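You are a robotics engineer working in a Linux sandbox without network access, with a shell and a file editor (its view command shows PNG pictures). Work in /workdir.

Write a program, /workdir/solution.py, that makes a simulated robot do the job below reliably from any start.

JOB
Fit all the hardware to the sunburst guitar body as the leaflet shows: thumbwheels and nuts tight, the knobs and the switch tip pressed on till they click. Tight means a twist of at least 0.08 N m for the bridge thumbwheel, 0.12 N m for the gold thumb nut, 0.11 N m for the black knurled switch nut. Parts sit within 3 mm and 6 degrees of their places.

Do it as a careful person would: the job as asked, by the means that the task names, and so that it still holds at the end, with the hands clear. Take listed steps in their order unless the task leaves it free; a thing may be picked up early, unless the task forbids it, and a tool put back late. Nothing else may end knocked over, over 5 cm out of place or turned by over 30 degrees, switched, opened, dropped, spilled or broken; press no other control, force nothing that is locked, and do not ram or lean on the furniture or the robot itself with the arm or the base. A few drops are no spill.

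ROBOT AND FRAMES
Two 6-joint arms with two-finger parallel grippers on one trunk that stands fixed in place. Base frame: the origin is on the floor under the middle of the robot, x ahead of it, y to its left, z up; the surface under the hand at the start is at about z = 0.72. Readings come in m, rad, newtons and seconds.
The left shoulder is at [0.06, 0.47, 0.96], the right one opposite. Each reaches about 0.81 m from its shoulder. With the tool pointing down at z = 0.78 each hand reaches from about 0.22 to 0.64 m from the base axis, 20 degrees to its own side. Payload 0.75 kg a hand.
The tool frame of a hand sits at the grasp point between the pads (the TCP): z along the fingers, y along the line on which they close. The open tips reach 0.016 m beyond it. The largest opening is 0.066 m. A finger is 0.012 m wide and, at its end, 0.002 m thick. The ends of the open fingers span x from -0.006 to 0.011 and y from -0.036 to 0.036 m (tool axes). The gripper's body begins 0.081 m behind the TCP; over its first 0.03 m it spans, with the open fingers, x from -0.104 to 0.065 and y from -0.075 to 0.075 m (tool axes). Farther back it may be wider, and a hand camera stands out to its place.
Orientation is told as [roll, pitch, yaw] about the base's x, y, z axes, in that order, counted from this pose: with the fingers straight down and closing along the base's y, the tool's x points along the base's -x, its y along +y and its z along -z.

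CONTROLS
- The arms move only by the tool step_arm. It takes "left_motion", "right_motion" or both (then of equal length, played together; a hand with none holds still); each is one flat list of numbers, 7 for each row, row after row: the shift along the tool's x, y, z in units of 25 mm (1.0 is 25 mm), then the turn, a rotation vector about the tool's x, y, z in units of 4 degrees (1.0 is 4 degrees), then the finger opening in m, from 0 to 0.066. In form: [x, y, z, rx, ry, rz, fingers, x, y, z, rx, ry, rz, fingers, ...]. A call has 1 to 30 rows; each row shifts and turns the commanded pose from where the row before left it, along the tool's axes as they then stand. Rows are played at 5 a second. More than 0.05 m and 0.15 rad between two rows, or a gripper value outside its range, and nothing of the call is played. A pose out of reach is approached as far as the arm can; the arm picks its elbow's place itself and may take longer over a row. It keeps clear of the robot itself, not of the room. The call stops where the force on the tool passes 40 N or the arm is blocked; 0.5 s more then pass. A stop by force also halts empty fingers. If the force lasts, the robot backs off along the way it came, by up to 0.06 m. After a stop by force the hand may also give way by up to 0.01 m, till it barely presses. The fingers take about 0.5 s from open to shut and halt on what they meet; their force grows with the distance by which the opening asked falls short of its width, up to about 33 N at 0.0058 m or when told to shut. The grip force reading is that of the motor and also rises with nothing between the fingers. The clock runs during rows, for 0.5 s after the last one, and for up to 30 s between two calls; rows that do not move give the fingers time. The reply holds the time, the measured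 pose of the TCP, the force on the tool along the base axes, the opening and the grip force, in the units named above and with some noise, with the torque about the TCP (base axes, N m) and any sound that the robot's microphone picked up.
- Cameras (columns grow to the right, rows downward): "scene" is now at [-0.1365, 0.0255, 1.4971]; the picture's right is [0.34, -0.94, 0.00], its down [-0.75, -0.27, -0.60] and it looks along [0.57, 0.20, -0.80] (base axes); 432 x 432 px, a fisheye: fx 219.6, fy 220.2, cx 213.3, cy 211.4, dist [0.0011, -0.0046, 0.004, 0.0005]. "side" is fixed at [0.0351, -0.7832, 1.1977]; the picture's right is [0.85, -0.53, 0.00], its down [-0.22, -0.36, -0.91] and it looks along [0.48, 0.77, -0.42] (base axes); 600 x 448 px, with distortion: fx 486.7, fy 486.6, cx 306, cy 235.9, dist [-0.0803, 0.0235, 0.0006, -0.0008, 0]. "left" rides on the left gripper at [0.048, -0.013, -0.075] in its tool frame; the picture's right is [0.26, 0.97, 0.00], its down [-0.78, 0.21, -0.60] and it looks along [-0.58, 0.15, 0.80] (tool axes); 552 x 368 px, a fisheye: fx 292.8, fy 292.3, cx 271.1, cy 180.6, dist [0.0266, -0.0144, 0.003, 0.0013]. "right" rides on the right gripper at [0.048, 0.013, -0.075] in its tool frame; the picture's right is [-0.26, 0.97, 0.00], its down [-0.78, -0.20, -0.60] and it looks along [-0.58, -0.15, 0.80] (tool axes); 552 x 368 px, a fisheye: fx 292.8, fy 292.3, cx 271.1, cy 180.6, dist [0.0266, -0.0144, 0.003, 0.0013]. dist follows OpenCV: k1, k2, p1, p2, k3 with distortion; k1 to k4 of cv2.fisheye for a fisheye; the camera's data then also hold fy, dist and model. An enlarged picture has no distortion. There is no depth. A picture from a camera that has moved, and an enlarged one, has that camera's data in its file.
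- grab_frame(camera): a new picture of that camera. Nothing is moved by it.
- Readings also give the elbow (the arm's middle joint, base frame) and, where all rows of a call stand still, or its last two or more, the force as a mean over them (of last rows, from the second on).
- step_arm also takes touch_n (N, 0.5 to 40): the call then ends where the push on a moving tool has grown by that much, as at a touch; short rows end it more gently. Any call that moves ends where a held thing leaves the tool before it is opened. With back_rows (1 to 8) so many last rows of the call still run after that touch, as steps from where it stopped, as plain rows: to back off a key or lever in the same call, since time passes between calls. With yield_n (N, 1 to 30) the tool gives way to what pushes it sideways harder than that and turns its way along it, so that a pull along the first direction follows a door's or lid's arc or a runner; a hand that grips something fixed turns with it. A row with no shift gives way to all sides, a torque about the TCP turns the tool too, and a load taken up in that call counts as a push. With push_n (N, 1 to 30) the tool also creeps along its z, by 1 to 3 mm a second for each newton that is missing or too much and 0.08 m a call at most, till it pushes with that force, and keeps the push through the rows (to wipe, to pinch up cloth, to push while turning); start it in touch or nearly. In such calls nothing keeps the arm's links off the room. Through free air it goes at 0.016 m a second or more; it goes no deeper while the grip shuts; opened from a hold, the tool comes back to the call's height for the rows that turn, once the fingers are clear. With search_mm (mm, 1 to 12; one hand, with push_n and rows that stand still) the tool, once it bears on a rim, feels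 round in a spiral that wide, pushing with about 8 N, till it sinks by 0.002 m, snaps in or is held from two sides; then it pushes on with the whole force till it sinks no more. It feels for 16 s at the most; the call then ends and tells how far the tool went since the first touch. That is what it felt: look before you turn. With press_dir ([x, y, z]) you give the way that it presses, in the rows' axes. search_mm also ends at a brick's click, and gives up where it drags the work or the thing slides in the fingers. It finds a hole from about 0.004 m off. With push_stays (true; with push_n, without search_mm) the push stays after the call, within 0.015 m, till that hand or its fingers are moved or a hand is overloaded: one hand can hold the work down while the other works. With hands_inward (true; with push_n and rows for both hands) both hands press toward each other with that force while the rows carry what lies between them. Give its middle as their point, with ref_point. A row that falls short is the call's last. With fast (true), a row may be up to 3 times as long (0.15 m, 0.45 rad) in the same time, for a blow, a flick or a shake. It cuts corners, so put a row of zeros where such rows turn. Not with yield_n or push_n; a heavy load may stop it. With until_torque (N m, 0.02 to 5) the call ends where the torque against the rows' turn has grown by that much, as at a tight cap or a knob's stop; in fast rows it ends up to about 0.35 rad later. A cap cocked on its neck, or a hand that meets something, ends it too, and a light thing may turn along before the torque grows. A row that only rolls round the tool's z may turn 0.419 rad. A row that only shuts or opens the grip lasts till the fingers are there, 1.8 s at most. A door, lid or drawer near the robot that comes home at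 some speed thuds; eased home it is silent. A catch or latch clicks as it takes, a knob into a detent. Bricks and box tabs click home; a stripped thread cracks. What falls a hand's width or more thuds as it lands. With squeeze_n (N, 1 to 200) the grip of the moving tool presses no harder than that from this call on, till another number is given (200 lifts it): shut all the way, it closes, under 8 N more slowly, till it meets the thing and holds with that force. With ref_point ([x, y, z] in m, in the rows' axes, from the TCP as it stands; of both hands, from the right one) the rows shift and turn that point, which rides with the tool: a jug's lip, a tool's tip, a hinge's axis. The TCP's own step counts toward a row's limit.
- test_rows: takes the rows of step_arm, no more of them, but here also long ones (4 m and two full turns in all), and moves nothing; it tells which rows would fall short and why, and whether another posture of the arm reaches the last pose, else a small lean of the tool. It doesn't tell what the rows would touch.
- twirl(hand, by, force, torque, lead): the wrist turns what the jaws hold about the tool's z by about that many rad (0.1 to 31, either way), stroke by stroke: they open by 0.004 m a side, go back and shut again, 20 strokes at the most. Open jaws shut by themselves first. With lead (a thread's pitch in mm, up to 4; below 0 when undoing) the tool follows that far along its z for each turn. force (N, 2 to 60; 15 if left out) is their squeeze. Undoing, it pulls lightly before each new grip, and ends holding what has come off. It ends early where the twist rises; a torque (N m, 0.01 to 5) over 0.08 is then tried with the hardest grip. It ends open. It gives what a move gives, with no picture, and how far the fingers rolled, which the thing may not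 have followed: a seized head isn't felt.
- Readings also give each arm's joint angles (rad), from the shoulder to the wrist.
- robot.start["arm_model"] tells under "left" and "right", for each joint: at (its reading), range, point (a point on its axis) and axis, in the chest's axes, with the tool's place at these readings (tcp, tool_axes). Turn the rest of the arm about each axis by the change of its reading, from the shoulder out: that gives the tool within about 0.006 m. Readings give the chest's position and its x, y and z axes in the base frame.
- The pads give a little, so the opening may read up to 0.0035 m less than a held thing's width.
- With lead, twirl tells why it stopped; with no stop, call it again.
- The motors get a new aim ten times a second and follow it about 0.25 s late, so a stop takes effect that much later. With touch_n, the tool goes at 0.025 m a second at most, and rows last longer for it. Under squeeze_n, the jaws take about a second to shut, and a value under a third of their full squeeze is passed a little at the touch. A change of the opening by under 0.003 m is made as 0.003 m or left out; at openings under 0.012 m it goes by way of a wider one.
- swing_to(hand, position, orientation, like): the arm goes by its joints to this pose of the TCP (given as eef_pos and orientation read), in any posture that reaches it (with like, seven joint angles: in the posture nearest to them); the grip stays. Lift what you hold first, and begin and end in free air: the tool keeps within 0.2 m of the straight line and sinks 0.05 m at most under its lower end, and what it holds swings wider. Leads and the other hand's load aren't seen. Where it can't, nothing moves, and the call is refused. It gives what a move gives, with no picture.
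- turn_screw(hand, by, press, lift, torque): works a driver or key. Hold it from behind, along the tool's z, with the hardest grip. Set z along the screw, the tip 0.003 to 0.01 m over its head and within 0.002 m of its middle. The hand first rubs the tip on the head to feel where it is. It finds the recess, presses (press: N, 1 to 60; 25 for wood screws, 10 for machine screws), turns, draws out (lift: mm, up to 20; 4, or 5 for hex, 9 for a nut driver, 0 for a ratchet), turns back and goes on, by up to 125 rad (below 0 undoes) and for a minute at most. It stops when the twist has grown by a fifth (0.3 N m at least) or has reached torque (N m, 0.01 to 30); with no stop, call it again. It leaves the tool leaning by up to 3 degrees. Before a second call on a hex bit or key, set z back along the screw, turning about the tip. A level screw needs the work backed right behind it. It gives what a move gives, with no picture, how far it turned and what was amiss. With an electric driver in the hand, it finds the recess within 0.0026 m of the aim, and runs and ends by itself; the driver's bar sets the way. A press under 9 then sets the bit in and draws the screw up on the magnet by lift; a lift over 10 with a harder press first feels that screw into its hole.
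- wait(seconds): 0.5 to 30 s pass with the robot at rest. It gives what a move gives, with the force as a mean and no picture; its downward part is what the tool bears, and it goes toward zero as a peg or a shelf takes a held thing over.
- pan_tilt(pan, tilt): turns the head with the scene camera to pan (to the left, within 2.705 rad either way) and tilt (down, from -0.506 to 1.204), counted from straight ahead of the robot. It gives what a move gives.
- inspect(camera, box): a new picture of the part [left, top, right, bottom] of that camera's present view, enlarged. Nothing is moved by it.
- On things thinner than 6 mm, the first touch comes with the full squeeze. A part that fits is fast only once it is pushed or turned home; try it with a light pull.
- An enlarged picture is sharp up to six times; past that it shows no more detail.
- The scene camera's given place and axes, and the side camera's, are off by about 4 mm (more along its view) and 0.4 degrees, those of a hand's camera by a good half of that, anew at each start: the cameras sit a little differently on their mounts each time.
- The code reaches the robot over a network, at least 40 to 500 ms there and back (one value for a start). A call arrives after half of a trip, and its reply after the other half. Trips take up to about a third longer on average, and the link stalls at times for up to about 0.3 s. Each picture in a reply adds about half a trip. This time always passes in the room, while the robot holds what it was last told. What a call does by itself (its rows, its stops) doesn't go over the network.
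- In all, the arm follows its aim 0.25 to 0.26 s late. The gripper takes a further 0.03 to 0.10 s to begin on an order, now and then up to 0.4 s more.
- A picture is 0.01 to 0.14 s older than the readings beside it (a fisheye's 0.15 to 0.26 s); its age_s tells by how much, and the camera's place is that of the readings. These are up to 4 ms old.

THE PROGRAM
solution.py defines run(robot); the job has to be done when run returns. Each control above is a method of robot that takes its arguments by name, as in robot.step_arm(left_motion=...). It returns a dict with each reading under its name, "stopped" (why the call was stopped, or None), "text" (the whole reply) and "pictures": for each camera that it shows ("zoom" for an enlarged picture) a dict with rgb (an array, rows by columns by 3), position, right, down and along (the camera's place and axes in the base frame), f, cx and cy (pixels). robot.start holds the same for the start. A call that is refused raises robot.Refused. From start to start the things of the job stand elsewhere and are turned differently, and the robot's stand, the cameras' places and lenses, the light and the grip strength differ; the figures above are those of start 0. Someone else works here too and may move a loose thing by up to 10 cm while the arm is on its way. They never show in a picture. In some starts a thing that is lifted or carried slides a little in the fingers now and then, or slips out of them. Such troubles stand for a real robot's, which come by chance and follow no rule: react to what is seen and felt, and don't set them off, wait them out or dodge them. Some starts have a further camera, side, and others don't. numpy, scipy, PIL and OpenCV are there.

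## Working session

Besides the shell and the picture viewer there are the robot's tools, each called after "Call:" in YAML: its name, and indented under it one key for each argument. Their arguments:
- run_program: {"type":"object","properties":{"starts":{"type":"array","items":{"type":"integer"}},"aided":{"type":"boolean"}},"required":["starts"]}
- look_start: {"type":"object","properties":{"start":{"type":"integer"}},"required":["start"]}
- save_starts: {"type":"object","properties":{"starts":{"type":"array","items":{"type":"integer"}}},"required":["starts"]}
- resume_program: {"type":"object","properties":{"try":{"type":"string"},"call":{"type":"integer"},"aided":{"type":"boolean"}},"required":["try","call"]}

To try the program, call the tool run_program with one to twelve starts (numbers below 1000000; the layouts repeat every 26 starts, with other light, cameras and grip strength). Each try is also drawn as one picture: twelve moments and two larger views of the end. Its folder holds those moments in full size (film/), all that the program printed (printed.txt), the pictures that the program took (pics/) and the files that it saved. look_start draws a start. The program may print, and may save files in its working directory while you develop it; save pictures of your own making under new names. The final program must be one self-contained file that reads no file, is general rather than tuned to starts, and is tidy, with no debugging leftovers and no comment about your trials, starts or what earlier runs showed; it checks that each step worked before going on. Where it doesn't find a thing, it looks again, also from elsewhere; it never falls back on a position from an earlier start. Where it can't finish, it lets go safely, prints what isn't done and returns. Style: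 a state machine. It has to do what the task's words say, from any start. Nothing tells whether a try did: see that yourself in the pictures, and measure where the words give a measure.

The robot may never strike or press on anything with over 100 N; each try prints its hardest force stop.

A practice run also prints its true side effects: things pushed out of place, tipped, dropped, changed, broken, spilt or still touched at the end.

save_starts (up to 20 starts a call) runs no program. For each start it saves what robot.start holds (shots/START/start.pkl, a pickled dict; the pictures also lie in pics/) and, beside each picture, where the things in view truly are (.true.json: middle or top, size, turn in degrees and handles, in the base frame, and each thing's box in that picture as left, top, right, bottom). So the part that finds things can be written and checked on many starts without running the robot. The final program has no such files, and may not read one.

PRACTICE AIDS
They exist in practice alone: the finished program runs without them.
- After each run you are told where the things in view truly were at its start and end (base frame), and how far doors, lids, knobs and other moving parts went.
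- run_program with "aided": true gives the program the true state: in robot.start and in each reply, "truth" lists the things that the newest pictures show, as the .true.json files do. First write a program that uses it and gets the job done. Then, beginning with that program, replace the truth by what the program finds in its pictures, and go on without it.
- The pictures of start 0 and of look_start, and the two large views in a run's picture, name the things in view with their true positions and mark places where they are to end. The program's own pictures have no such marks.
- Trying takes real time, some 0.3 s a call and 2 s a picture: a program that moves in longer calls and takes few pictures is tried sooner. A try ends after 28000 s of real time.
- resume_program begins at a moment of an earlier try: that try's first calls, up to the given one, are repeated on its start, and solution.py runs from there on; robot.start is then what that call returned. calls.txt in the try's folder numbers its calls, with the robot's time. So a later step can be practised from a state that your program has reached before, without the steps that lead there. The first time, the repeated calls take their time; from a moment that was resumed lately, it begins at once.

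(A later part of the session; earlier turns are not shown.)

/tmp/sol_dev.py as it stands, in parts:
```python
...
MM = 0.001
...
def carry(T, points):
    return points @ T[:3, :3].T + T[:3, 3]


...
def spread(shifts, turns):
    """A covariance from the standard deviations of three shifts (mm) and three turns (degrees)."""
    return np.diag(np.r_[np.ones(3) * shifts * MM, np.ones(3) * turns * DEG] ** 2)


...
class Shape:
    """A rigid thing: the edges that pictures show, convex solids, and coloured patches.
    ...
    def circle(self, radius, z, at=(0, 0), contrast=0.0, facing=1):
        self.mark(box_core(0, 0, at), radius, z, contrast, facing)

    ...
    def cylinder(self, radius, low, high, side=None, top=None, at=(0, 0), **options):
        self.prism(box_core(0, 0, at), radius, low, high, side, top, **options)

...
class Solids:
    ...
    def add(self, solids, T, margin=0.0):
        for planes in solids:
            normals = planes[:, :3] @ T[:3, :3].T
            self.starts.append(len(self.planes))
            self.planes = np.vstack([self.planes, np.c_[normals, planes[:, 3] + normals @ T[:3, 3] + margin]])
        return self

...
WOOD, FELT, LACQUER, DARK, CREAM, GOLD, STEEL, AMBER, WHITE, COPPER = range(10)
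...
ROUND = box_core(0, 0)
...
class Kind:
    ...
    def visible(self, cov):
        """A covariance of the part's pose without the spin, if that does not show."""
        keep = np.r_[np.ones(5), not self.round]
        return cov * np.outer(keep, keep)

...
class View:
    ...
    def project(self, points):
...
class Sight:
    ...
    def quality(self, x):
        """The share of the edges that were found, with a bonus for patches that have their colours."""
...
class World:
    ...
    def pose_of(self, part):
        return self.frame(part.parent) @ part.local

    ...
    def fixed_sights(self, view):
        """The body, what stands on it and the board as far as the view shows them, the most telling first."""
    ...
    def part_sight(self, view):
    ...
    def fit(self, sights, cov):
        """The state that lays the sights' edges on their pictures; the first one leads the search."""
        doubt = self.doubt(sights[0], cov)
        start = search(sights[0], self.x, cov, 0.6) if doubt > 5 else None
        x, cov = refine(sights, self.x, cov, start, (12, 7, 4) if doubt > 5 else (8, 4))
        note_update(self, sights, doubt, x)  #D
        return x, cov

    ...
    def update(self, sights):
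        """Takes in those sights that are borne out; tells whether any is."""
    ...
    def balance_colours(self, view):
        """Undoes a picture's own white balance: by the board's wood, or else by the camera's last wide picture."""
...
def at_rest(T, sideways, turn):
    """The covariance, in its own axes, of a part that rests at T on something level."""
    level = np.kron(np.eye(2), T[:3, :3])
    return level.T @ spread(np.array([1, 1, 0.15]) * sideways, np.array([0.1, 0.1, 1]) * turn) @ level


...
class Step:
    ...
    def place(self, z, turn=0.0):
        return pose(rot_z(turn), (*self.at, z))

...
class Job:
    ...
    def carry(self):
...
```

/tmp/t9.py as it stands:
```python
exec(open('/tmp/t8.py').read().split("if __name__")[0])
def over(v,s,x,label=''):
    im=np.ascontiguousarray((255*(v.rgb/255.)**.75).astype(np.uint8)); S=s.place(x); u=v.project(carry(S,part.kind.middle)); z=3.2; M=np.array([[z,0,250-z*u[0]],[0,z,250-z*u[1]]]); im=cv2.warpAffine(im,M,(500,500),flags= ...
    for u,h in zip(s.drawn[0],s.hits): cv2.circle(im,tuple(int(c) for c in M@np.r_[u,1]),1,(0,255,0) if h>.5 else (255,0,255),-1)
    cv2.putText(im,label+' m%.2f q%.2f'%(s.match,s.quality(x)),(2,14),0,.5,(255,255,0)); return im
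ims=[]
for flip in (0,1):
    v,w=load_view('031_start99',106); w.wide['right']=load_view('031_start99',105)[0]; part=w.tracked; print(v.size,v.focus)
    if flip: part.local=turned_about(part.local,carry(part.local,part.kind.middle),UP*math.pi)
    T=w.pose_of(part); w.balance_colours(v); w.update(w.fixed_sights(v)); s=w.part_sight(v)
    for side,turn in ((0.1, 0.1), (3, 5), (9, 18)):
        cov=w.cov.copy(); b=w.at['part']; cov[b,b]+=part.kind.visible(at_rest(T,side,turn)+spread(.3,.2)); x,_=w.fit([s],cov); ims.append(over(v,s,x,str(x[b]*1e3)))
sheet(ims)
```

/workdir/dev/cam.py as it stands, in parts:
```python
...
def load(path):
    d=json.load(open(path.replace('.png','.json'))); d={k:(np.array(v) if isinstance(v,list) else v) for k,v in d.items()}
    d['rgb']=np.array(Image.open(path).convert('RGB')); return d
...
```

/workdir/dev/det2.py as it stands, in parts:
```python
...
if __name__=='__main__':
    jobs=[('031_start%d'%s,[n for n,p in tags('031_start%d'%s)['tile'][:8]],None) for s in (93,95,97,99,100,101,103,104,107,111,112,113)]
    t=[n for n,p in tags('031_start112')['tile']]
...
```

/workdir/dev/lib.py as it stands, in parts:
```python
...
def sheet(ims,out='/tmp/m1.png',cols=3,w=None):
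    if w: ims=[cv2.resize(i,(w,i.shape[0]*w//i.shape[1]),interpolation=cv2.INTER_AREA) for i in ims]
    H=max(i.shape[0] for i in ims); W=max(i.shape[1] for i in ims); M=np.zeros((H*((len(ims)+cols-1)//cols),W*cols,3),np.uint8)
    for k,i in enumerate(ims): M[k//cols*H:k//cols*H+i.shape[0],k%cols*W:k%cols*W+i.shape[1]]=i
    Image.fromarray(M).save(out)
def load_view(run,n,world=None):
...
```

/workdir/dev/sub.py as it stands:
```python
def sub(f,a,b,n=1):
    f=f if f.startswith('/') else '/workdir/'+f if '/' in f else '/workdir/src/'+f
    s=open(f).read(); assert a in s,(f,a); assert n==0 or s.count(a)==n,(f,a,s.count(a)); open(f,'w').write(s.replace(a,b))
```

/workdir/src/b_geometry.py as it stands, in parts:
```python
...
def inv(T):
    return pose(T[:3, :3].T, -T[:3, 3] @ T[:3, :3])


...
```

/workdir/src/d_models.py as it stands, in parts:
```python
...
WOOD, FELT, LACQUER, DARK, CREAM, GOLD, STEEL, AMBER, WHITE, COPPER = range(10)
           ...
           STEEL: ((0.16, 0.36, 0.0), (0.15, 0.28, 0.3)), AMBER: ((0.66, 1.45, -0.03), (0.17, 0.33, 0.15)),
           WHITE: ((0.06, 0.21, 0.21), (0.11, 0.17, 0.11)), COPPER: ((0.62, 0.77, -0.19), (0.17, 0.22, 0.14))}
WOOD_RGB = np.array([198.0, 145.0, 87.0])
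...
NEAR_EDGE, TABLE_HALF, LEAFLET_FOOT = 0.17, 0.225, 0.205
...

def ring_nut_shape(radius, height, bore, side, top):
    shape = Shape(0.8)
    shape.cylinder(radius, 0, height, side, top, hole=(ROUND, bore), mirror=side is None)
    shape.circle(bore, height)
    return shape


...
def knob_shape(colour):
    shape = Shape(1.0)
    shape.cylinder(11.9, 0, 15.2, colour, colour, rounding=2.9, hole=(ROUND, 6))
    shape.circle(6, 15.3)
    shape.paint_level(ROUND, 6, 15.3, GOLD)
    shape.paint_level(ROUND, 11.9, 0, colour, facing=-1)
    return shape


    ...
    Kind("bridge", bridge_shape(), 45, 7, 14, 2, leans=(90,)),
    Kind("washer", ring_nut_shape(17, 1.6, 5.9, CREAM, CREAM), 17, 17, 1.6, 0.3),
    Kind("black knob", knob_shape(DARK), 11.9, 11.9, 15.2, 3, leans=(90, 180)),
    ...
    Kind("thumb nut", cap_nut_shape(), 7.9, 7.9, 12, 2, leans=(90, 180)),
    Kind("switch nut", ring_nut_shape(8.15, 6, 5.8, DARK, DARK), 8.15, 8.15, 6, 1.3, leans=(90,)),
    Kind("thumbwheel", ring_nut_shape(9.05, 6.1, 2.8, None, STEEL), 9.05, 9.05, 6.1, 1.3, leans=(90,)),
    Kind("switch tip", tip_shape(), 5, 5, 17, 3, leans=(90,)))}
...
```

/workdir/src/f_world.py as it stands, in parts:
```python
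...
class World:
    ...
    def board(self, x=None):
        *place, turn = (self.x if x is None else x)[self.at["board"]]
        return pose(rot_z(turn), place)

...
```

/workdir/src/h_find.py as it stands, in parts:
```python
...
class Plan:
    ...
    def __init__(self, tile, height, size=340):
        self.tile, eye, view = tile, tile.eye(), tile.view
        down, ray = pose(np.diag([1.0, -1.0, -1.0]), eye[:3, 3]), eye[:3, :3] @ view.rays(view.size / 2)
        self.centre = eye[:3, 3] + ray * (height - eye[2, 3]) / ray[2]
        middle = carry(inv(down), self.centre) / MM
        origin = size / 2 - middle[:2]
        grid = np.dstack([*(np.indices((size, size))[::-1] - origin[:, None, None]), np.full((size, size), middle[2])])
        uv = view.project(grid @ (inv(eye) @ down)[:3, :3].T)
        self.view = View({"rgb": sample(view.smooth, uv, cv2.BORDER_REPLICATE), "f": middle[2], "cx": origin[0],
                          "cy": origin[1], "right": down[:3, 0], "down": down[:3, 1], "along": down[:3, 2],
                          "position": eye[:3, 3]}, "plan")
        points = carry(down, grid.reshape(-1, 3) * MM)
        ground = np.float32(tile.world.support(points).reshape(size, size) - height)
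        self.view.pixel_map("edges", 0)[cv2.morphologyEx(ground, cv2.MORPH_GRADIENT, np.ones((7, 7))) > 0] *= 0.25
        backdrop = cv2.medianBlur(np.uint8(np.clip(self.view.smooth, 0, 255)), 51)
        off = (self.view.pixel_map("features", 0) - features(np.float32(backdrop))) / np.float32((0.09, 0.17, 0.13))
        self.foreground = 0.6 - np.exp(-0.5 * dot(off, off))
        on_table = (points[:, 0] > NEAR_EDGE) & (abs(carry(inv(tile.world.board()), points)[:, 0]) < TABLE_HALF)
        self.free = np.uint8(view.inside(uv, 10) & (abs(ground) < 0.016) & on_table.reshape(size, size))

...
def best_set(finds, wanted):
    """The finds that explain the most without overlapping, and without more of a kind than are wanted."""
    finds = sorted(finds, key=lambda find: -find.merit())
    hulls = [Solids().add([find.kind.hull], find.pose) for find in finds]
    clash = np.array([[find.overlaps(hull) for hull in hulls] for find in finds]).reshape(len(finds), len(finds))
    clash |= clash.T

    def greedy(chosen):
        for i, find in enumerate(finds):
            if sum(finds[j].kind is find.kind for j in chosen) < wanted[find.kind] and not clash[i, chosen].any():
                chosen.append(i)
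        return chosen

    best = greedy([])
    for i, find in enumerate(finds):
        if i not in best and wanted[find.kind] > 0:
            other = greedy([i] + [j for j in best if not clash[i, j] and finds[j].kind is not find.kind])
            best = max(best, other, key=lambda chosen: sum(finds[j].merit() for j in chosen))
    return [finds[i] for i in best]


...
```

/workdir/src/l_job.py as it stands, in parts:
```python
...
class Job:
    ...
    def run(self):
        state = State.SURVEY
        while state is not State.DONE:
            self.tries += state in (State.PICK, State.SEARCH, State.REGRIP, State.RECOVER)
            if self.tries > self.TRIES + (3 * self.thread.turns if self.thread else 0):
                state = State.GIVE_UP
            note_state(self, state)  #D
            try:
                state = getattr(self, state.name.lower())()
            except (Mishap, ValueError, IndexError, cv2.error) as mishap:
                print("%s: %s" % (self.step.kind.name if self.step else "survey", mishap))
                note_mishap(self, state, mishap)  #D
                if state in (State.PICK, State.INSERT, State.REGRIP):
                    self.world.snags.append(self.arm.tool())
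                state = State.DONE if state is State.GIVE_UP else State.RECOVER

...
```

View /tmp/m1.png

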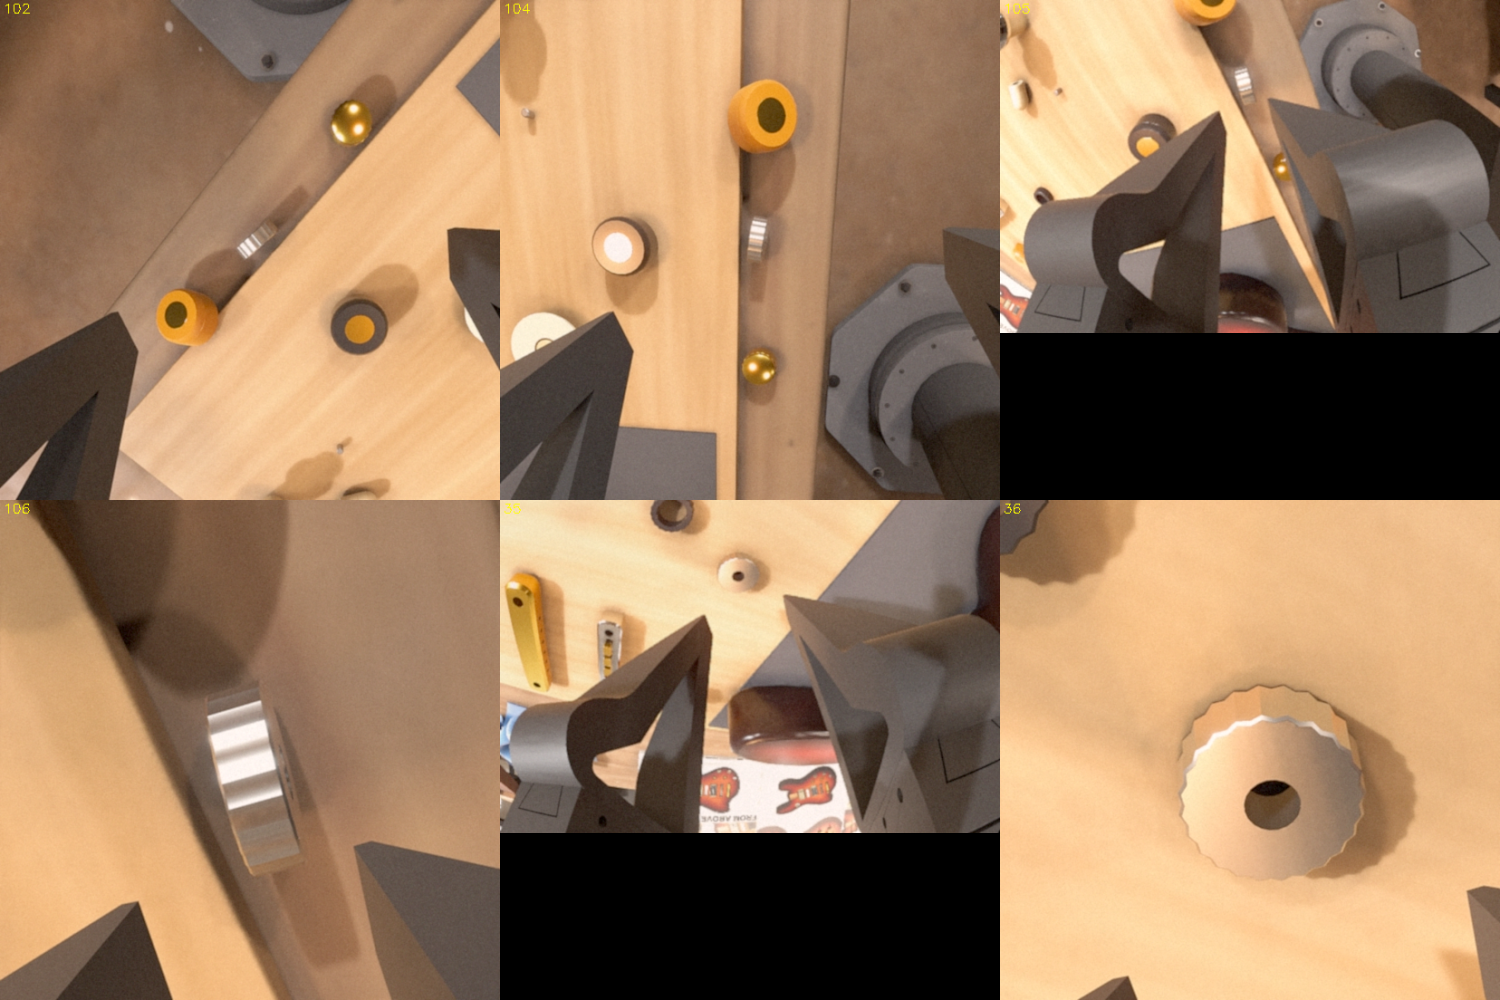

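```bash
cd /workdir && ls runs | grep 031 | tr '\n' ' '; sed -i 's/(93,95,97,99,100,101,103,104,107,111,112,113)/[int(r[9:]) for r in os.listdir("runs") if r.startswith("031")]/' dev/det2.py; (time python3 dev/det2.py) > /tmp/det2.out 2>&1 &
cd /workdir; python3 - <<'EOF'
a=open('/tmp/t4.py').read().split("if __name__")[0]; b=open('/tmp/t8.py').read().split('\n',1)[1].split("if __name__")[0]
open('/tmp/tl.py','w').write(a+b)
s=open('/tmp/t9.py').read().split('\n',1)[1]; open('/tmp/t9.py','w').write("exec(open('/tmp/tl.py').read())\n"+s)
EOF
python3 /tmp/t9.py
```

```text
031_start100 031_start101 031_start103 031_start104 031_start107 031_start112 031_start113 031_start129 031_start93 031_start95 031_start97 031_start99 [552 552] [1301.9 1301.9]
[552 552] [1301.9 1301.9]
```

View /tmp/m1.png

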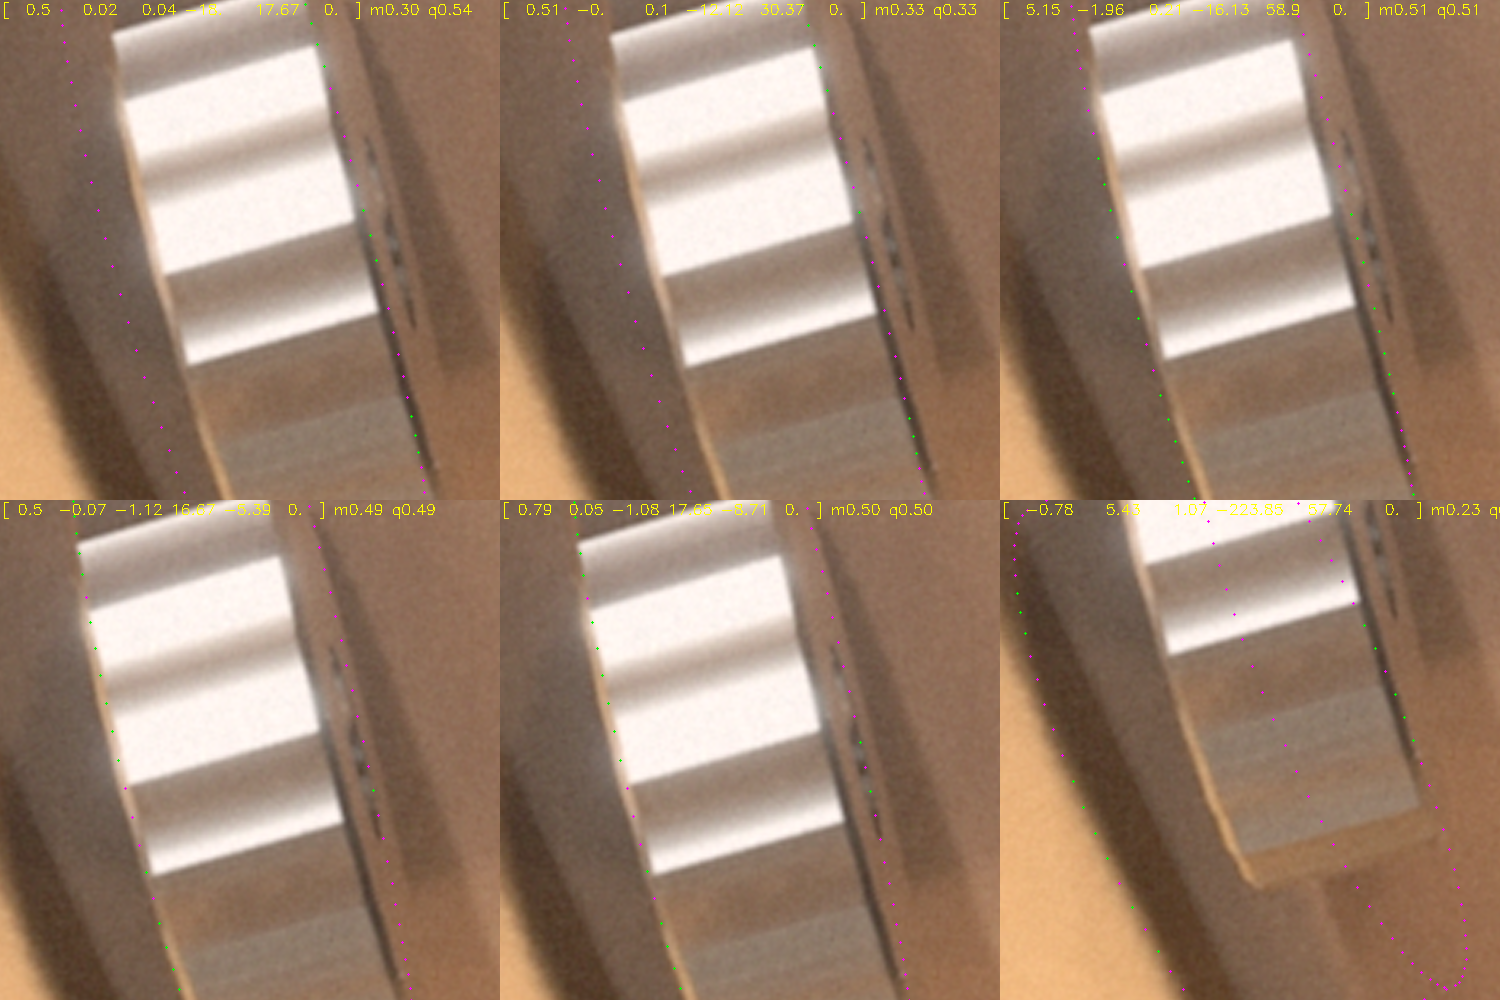

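```bash
cd /workdir && grep -h -A6 -i '"name": "[a-z ]*wheel' shots/21/pics/*scene*true.json | tr -d ' \n' | cut -c1-600; echo; cat > /tmp/t10.py <<'EOF'
exec(open('/tmp/tl.py').read())
def over(v,s,x,label=''):
    im=np.ascontiguousarray((255*(v.rgb/255.)**.75).astype(np.uint8)); S=s.place(x); c=carry(S,part.kind.middle); u=v.project(c); z=170/(.0115/c[2]*v.focus[0]); M=np.array([[z,0,185-z*u[0]],[0,z,185-z*u[1]]]); im=cv2.warpAffine(im,M,(370,370),flags=cv2.INTER_CUBIC)
    for u,h in zip(s.drawn[0],s.hits): cv2.circle(im,tuple(int(c) for c in M@np.r_[u,1]),2,(0,255,0) if h>.5 else (255,0,255),-1)
    cv2.putText(im,label+' m%.2f q%.2f'%(s.match,s.quality(x)),(2,14),0,.45,(255,255,0)); return im
ims=[]
def model(low,high,side):
    sh=Shape(0.8); sh.cylinder(9.05,low,high,side,STEEL,hole=(ROUND,2.8),mirror=True); sh.circle(2.8,high); return sh
for n in (106,36,45):
  for low,high,side in ((0,6.1,None),(0.6,6.1,None),(1.1,6.1,None),(1.1,6.1,STEEL)):
    v,w=load_view('031_start99',n); w.wide[v.camera]=load_view('031_start99',n-1)[0]; part=w.tracked; part.kind.shape=model(low,high,side)
    T=w.pose_of(part); w.balance_colours(v); w.update(w.fixed_sights(v)); s=w.part_sight(v); R=[]
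    for side_,turn in ((0.1, 0.1), (3, 5), (9, 18)):
        cov=w.cov.copy(); b=w.at['part']; cov[b,b]+=part.kind.visible(at_rest(T,side_,turn)+spread(.3,.2)); x,_=w.fit([s],cov); R.append((s.match,over(v,s,x,str(x[b][:3]*1e3))))
    print(n,low,high,side,[round(r[0],2) for r in R]); ims.append(max(R,key=lambda r:r[0])[1])
sheet(ims,cols=4)
EOF
python3 /tmp/t10.py
```

```text
{"time_s":0.0,"things":[{"name":"creamtwin-coilpickup","centre":[0.572,0.337,0.742],"size":[0.038,0.07,0.027],"yaw":26.0,"tilt":0,"foot_top_z":[0.729,0.756],"box":[94,138,112,153]},{"name":"pickupring","centre":[0.59,0.418,0.733],"size":[0.047,0.089,0.009],"yaw":-90.0,"tilt":0,"foot_top_z":[0.729,0.738],"box":[84,140,95,158]},{"name":"blacktwin-coilpickup","centre":[0.475,0.335,0.742],"size":[0.038,0.07,0.027],"yaw":-90.0,"tilt":0,"foot_top_z":[0.729,0.756],"box":[97,153,109,171]},{"name":"pickupring","centre":[0.475,0.418,0.733],"size":[0.047,0.089,0.009],"yaw":-90.0,"tilt":0,"foot_top_z":[0.

106 0 6.1 None [np.float64(0.3), np.float64(0.33), np.float64(0.51)]
106 0.6 6.1 None [np.float64(0.43), np.float64(0.49), np.float64(0.53)]
106 1.1 6.1 None [np.float64(0.42), np.float64(0.43), np.float64(0.47)]
106 1.1 6.1 6 [np.float64(0.44), np.float64(0.45), np.float64(0.45)]
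36 0 6.1 None [np.float64(0.49), np.float64(0.49), np.float64(0.5)]
36 0.6 6.1 None [np.float64(0.5), np.float64(0.5), np.float64(0.49)]
36 1.1 6.1 None [np.float64(0.48), np.float64(0.48), np.float64(0.48)]
36 1.1 6.1 6 [np.float64(0.47), np.float64(0.48), np.float64(0.48)]
45 0 6.1 None [np.float64(0.69), np.float64(0.69), np.float64(0.68)]
45 0.6 6.1 None [np.float64(0.65), np.float64(0.65), np.float64(0.65)]
45 1.1 6.1 None [np.float64(0.63), np.float64(0.64), np.float64(0.64)]
45 1.1 6.1 6 [np.float64(0.63), np.float64(0.64), np.float64(0.64)]
```

View /tmp/m1.png

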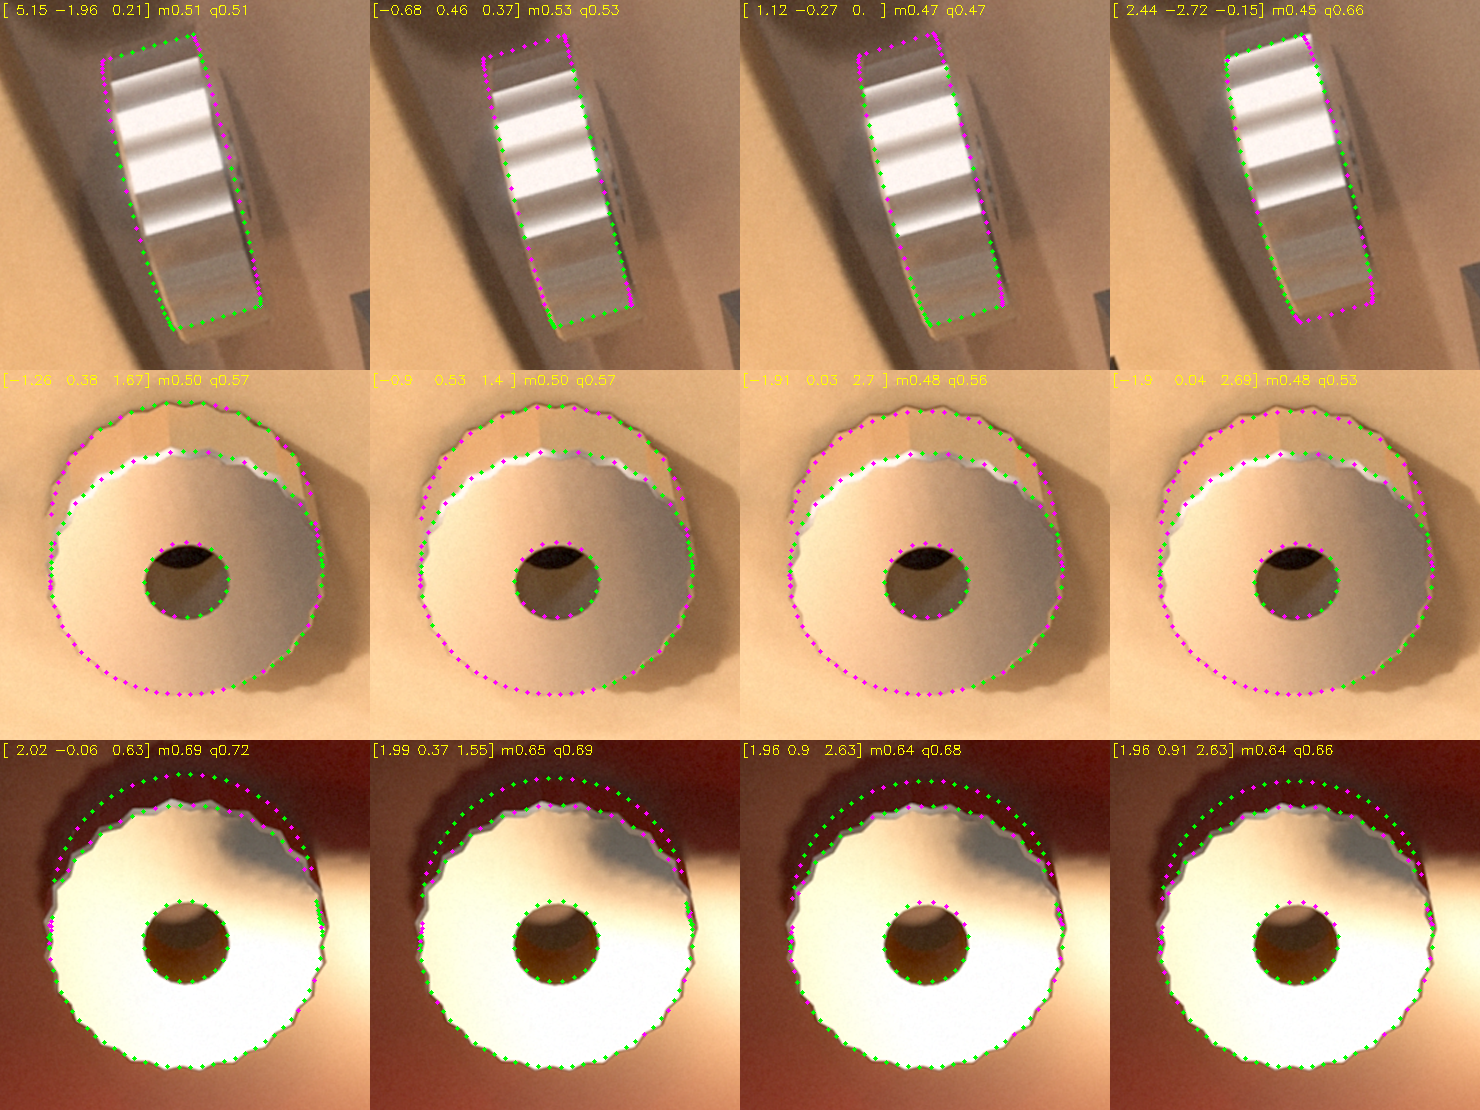

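```bash
cd /workdir && sleep 100; cat /tmp/det2.out | tail -8
```

```text
031_start113 [16, 18] 20 115
031_start112 [16, 18] 20 90
031_start99 [16, 18] 20 115
031_start107 [16, 18] 20 105
031_start103 [16, 18] 20 113
031_start104 [16, 18] 20 106
031_start95 [16, 18] 19 87
031_start101 [16, 18] 20 143
```

```bash
cd /workdir && sleep 45; tail -4 /tmp/det2.out; cat > /tmp/an.py <<'EOF'
import pickle,numpy as np,collections
np.set_printoptions(precision=2,suppress=True,linewidth=170)
D=[d for d in pickle.load(open('/tmp/det2.pkl','rb')) if d['rows']]
for d in D:
    R=np.array(d['rows']); d['w']=R[:,6]; d['m']=np.average(R[:,:6],0,R[:,6]); d['R']=R
    if d['survey']: d['lab']=1 if d['chosen'] else -1 if d['free'] else 0
    else:
        true={'copper coil':(-108,192),'bridge':(0,-123),'thumbwheel':(-182,-326)}[d['kind']]
        near=np.linalg.norm(d['at'][:2]-true)<(16 if d['kind']!='thumbwheel' else 5); d['lab']=2 if near else -2 if d['chosen'] or d['q']>.36 else -1
    if d['survey'] and d['chosen'] and d['at'][0]>200: d['lab']=-2
if __name__=='__main__':
  print('cols match worst sect col spill spill2')
  for k in sorted({d['kind'] for d in D}):
    G=[d for d in D if d['kind']==k and d['lab']==1]; B=sorted([d for d in D if d['kind']==k and d['lab']==-1],key=lambda d:-d['q'])[:2]
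    print(k.ljust(13),'q min %.2f'%min(d['q'] for d in G),'min',np.min([d['m'][:4] for d in G],0),'med',np.median([d['m'] for d in G],0),'maxsp',np.max([d['m'][4:] for d in G],0))
    for d in B: print('      bad %.2f lean %d'%(d['q'],d['lean']),d['m'],d['at'].round(),'v %.1f'%d['w'].sum())
  for lab in (2,-2):
    for d in sorted([d for d in D if d['lab']==lab and d['q']>.36],key=lambda d:(d['kind'],-d['q']))[::1]:
        key=(d['kind'],lab,tuple((d['at'][:2]/25).round()),round(d['lean']/30),tuple(d['ns'])); S=globals().setdefault('S',set())
        if key not in S: S.add(key); print(lab,d['kind'],d['ns'][0],'q %.2f lean %d'%(d['q'],d['lean']),d['m'],d['at'].round(),'v %.1f'%d['w'].sum())
EOF
python3 /tmp/an.py
```

```text
031_start112 [216, 218] 1 3
031_start112 [224, 226] 1 3
031_start112 [244, 246] 1 3
031_start99 [32, 34] 1 7Traceback (most recent call last):
  File "/tmp/an.py", line 3, in <module>
    D=[d for d in pickle.load(open('/tmp/det2.pkl','rb')) if d['rows']]
                              ~~~~^^^^^^^^^^^^^^^^^^^^^^
FileNotFoundError: [Errno 2] No such file or directory: '/tmp/det2.pkl'
```

```bash
cd /workdir && for i in $(seq 60); do [ -f /tmp/det2.pkl ] && break; sleep 3; done; tail -4 /tmp/det2.out; python3 /tmp/an.py
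```

```text
real	4m5.673s
user	7m57.752s
sys	0m0.782sTraceback (most recent call last):
  File "/tmp/an.py", line 3, in <module>
    D=[d for d in pickle.load(open('/tmp/det2.pkl','rb')) if d['rows']]
                              ~~~~^^^^^^^^^^^^^^^^^^^^^^
FileNotFoundError: [Errno 2] No such file or directory: '/tmp/det2.pkl'
```

```bash
cd /workdir && tail -22 /tmp/det2.out | cut -c1-200
```

```text
                ~~~~~~~~^^^^^^^^^^^^^^^^^^^^^^^^^^^^^^^^^^^^^^^^^^^^^^^^^^^^^^^^^^^^^^^^^^^^^^^^^^^^^^^^^^^^^^^^^^^^^
  File "/tmp/sol_dev.py", line 1557, in best_set
    clash |= clash.T
TypeError: ufunc 'bitwise_or' not supported for the input types, and the inputs could not be safely coerced to any supported types according to the casting rule ''safe''
"""

The above exception was the direct cause of the following exception:

Traceback (most recent call last):
  File "/workdir/dev/det2.py", line 51, in <module>
    pickle.dump(sum(Pool(2).map(one,jobs,1),[]),open('/tmp/det2.pkl','wb'))
                    ~~~~~~~~~~~^^^^^^^^^^^^
TypeError: ufunc 'bitwise_or' not supported for the input types, and the inputs could not be safely coerced to any supported types according to the casting rule ''safe''

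real	4m5.673s
user	7m57.752s
sys	0m0.782s
```

```bash
cd /workdir && grep -n "misses\b" src/f_world.py src/y_debug.py src/l_job.py src/h_find.py dev/hooks.py; python3 - <<'EOF'
exec(open('/workdir/dev/sub.py').read())
sub('h_find.py',"for hull in hulls] for find in finds]).reshape(len(finds), len(finds))","for hull in hulls] for find in finds], bool).reshape(len(finds), len(finds))")
sub('l_job.py',"except (Mishap, ValueError, IndexError, cv2.error) as mishap:","except Exception as mishap:")
sub('d_models.py',"""    shape.circle(6, 15.3)
""","""    shape.circle(6, 15.3)
    shape.circle(3.2, 0, facing=-1)
""")
sub('d_models.py',"""def ring_nut_shape(radius, height, bore, side, top):
    shape = Shape(0.8)
    shape.cylinder(radius, 0, height, side, top, hole=(ROUND, bore), mirror=side is None)
""","""def ring_nut_shape(radius, height, bore, colour):
    shape = Shape(0.8)
    shape.cylinder(radius, 0, height, colour, colour, hole=(ROUND, bore), mirror=colour == STEEL)
""")
sub('d_models.py',"5.9, CREAM, CREAM)","5.9, CREAM)")
sub('d_models.py',"5.8, DARK, DARK)","5.8, DARK)")
sub('d_models.py',"2.8, None, STEEL)","2.8, STEEL)")
sub('d_models.py',"COPPER: ((0.62, 0.77, -0.19), (0.17, 0.22, 0.14))","COPPER: ((0.68, 0.86, -0.14), (0.2, 0.28, 0.18))")
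sub('h_find.py',"""        on_table = (points[:, 0] > NEAR_EDGE) & (abs(carry(inv(tile.world.board()), points)[:, 0]) < TABLE_HALF)
""","""        across = carry(inv(tile.world.board()), points)[:, 0]
        on_table = (points[:, 0] > NEAR_EDGE) & (-TABLE_HALF < across) & (across < LEAFLET_FOOT - 5 * MM)
""")
EOF
grep -n "TABLE_HALF\|LEAFLET_FOOT" src/*.py | cut -c1-170; grep -n "def turned_about" -A4 src/b_geometry.py; sed -n 1,40p src/y_debug.py
(time python3 dev/det2.py) > /tmp/det2.out 2>&1 &
```

```text
src/f_world.py:31:        self.parts, self.tracked, self.joints, self.snags, self.misses = [], None, {}, [], []
src/l_job.py:196:            world.misses += [self.last_seen] * bool(part.find.quality < 0.5)
src/h_find.py:239:    least = lambda find: 0.39 + 0.06 * sum(np.linalg.norm(find.pose[:3, 3] - point) < 0.012 for point in world.misses)
src/d_models.py:21:NEAR_EDGE, TABLE_HALF, LEAFLET_FOOT = 0.17, 0.225, 0.205
src/h_find.py:48:        on_table = (points[:, 0] > NEAR_EDGE) & (-TABLE_HALF < across) & (across < LEAFLET_FOOT - 5 * MM)
src/j_plan.py:150:                or (x - 0.4 * z).max() > LEAFLET_FOOT or spare < 0):
56:def turned_about(T, point, vector):
57-    return pose(rot(vector), point) @ shift(*-point) @ T
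58-
59-
60-def inv(T):
import pickle, time, os
np.set_printoptions(precision=1, suppress=True, linewidth=220)
_log = [None]
def _fmt(v):
    if isinstance(v, (float, np.floating)): return "%.3g" % v if abs(v) < 100 else "%.0f" % v
    if isinstance(v, (list, tuple)): return "(" + " ".join(_fmt(u) for u in v) + ")"
    return str(v)
def trace(*a):
    if _log[0] is None: _log[0] = open("log.txt", "a", buffering=1)
    print(*[_fmt(v) for v in a], file=_log[0])
_KNOWN = ("clock", "left_", "right_", "chest", "head pan")
def extra(reply):
    return " | ".join(l for l in reply["text"].split("\n") if l.strip() and not l.startswith(_KNOWN) and "joints allow" not in l and not l.startswith(("stops so far", "stopped")))
_count = [0]
def keep_picture(view, world, tag=""):
    _count[0] += 1; view.number = _count[0]
    trace("picture", view.number, view.camera, float(view.focus[0]), tag)
    os.makedirs("v", exist_ok=True)
    d = {k: v for k, v in view.__dict__.items() if k not in ("smooth", "maps", "rgb")}
    d["png"] = cv2.imencode(".png", view.rgb, [cv2.IMWRITE_PNG_COMPRESSION, 1])[1]
    d["all_joints"] = dict(world.joints); d["tracked"] = world.parts.index(world.tracked) if world.tracked in world.parts else None
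    parts = [{k: (v.name if k == "kind" else v) for k, v in p.__dict__.items() if k != "find"} for p in world.parts]
    pickle.dump((d, world.x, world.cov, world.mount, None, parts, tag), open("v/%04d.pkl" % view.number, "wb"))
def overlay(sights, x, scale=1):
    im = np.ascontiguousarray(sights[0].view.rgb.copy())
    im = (255 * (im / 255.) ** .75).astype(np.uint8)
    if scale != 1: im = cv2.resize(im, None, fx=scale, fy=scale, interpolation=cv2.INTER_CUBIC)
    for s in sights:
        uv = s.edges(s.place(x))[1]
        for u in (uv + .5) * scale - .5: cv2.circle(im, tuple(int(round(c * 8)) for c in u), 6, (0, 255, 0), -1, cv2.LINE_AA, 3)
    return im
def show(sights, x, tag=""):
    if not sights: return
    im = overlay(sights, x); n = getattr(sights[0].view, "number", 0)
    cv2.putText(im, "%d %s %s" % (n, tag, " ".join("%.2f" % s.match for s in sights)), (3, 14), 0, .5, (0, 255, 255), 1)
    os.makedirs("o", exist_ok=True); cv2.imwrite("o/%04d_%s.jpg" % (n, tag.replace(" ", "_")), im[..., ::-1], [cv2.IMWRITE_JPEG_QUALITY, 88])
def note_update(world, sights, doubt, x):
    s = sights[0]; a, b = s.place(world.x), s.place(x); c = inv(a)[:3, :3]
    p = getattr(s, "pivot", a[:3, 3]); moved = carry(b @ inv(a), p) - p
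    names = {id(world.body_shape): "body", id(world.board_shape): "board", id(world.fittings): "fit", id(world.hardware): "hw"}
```

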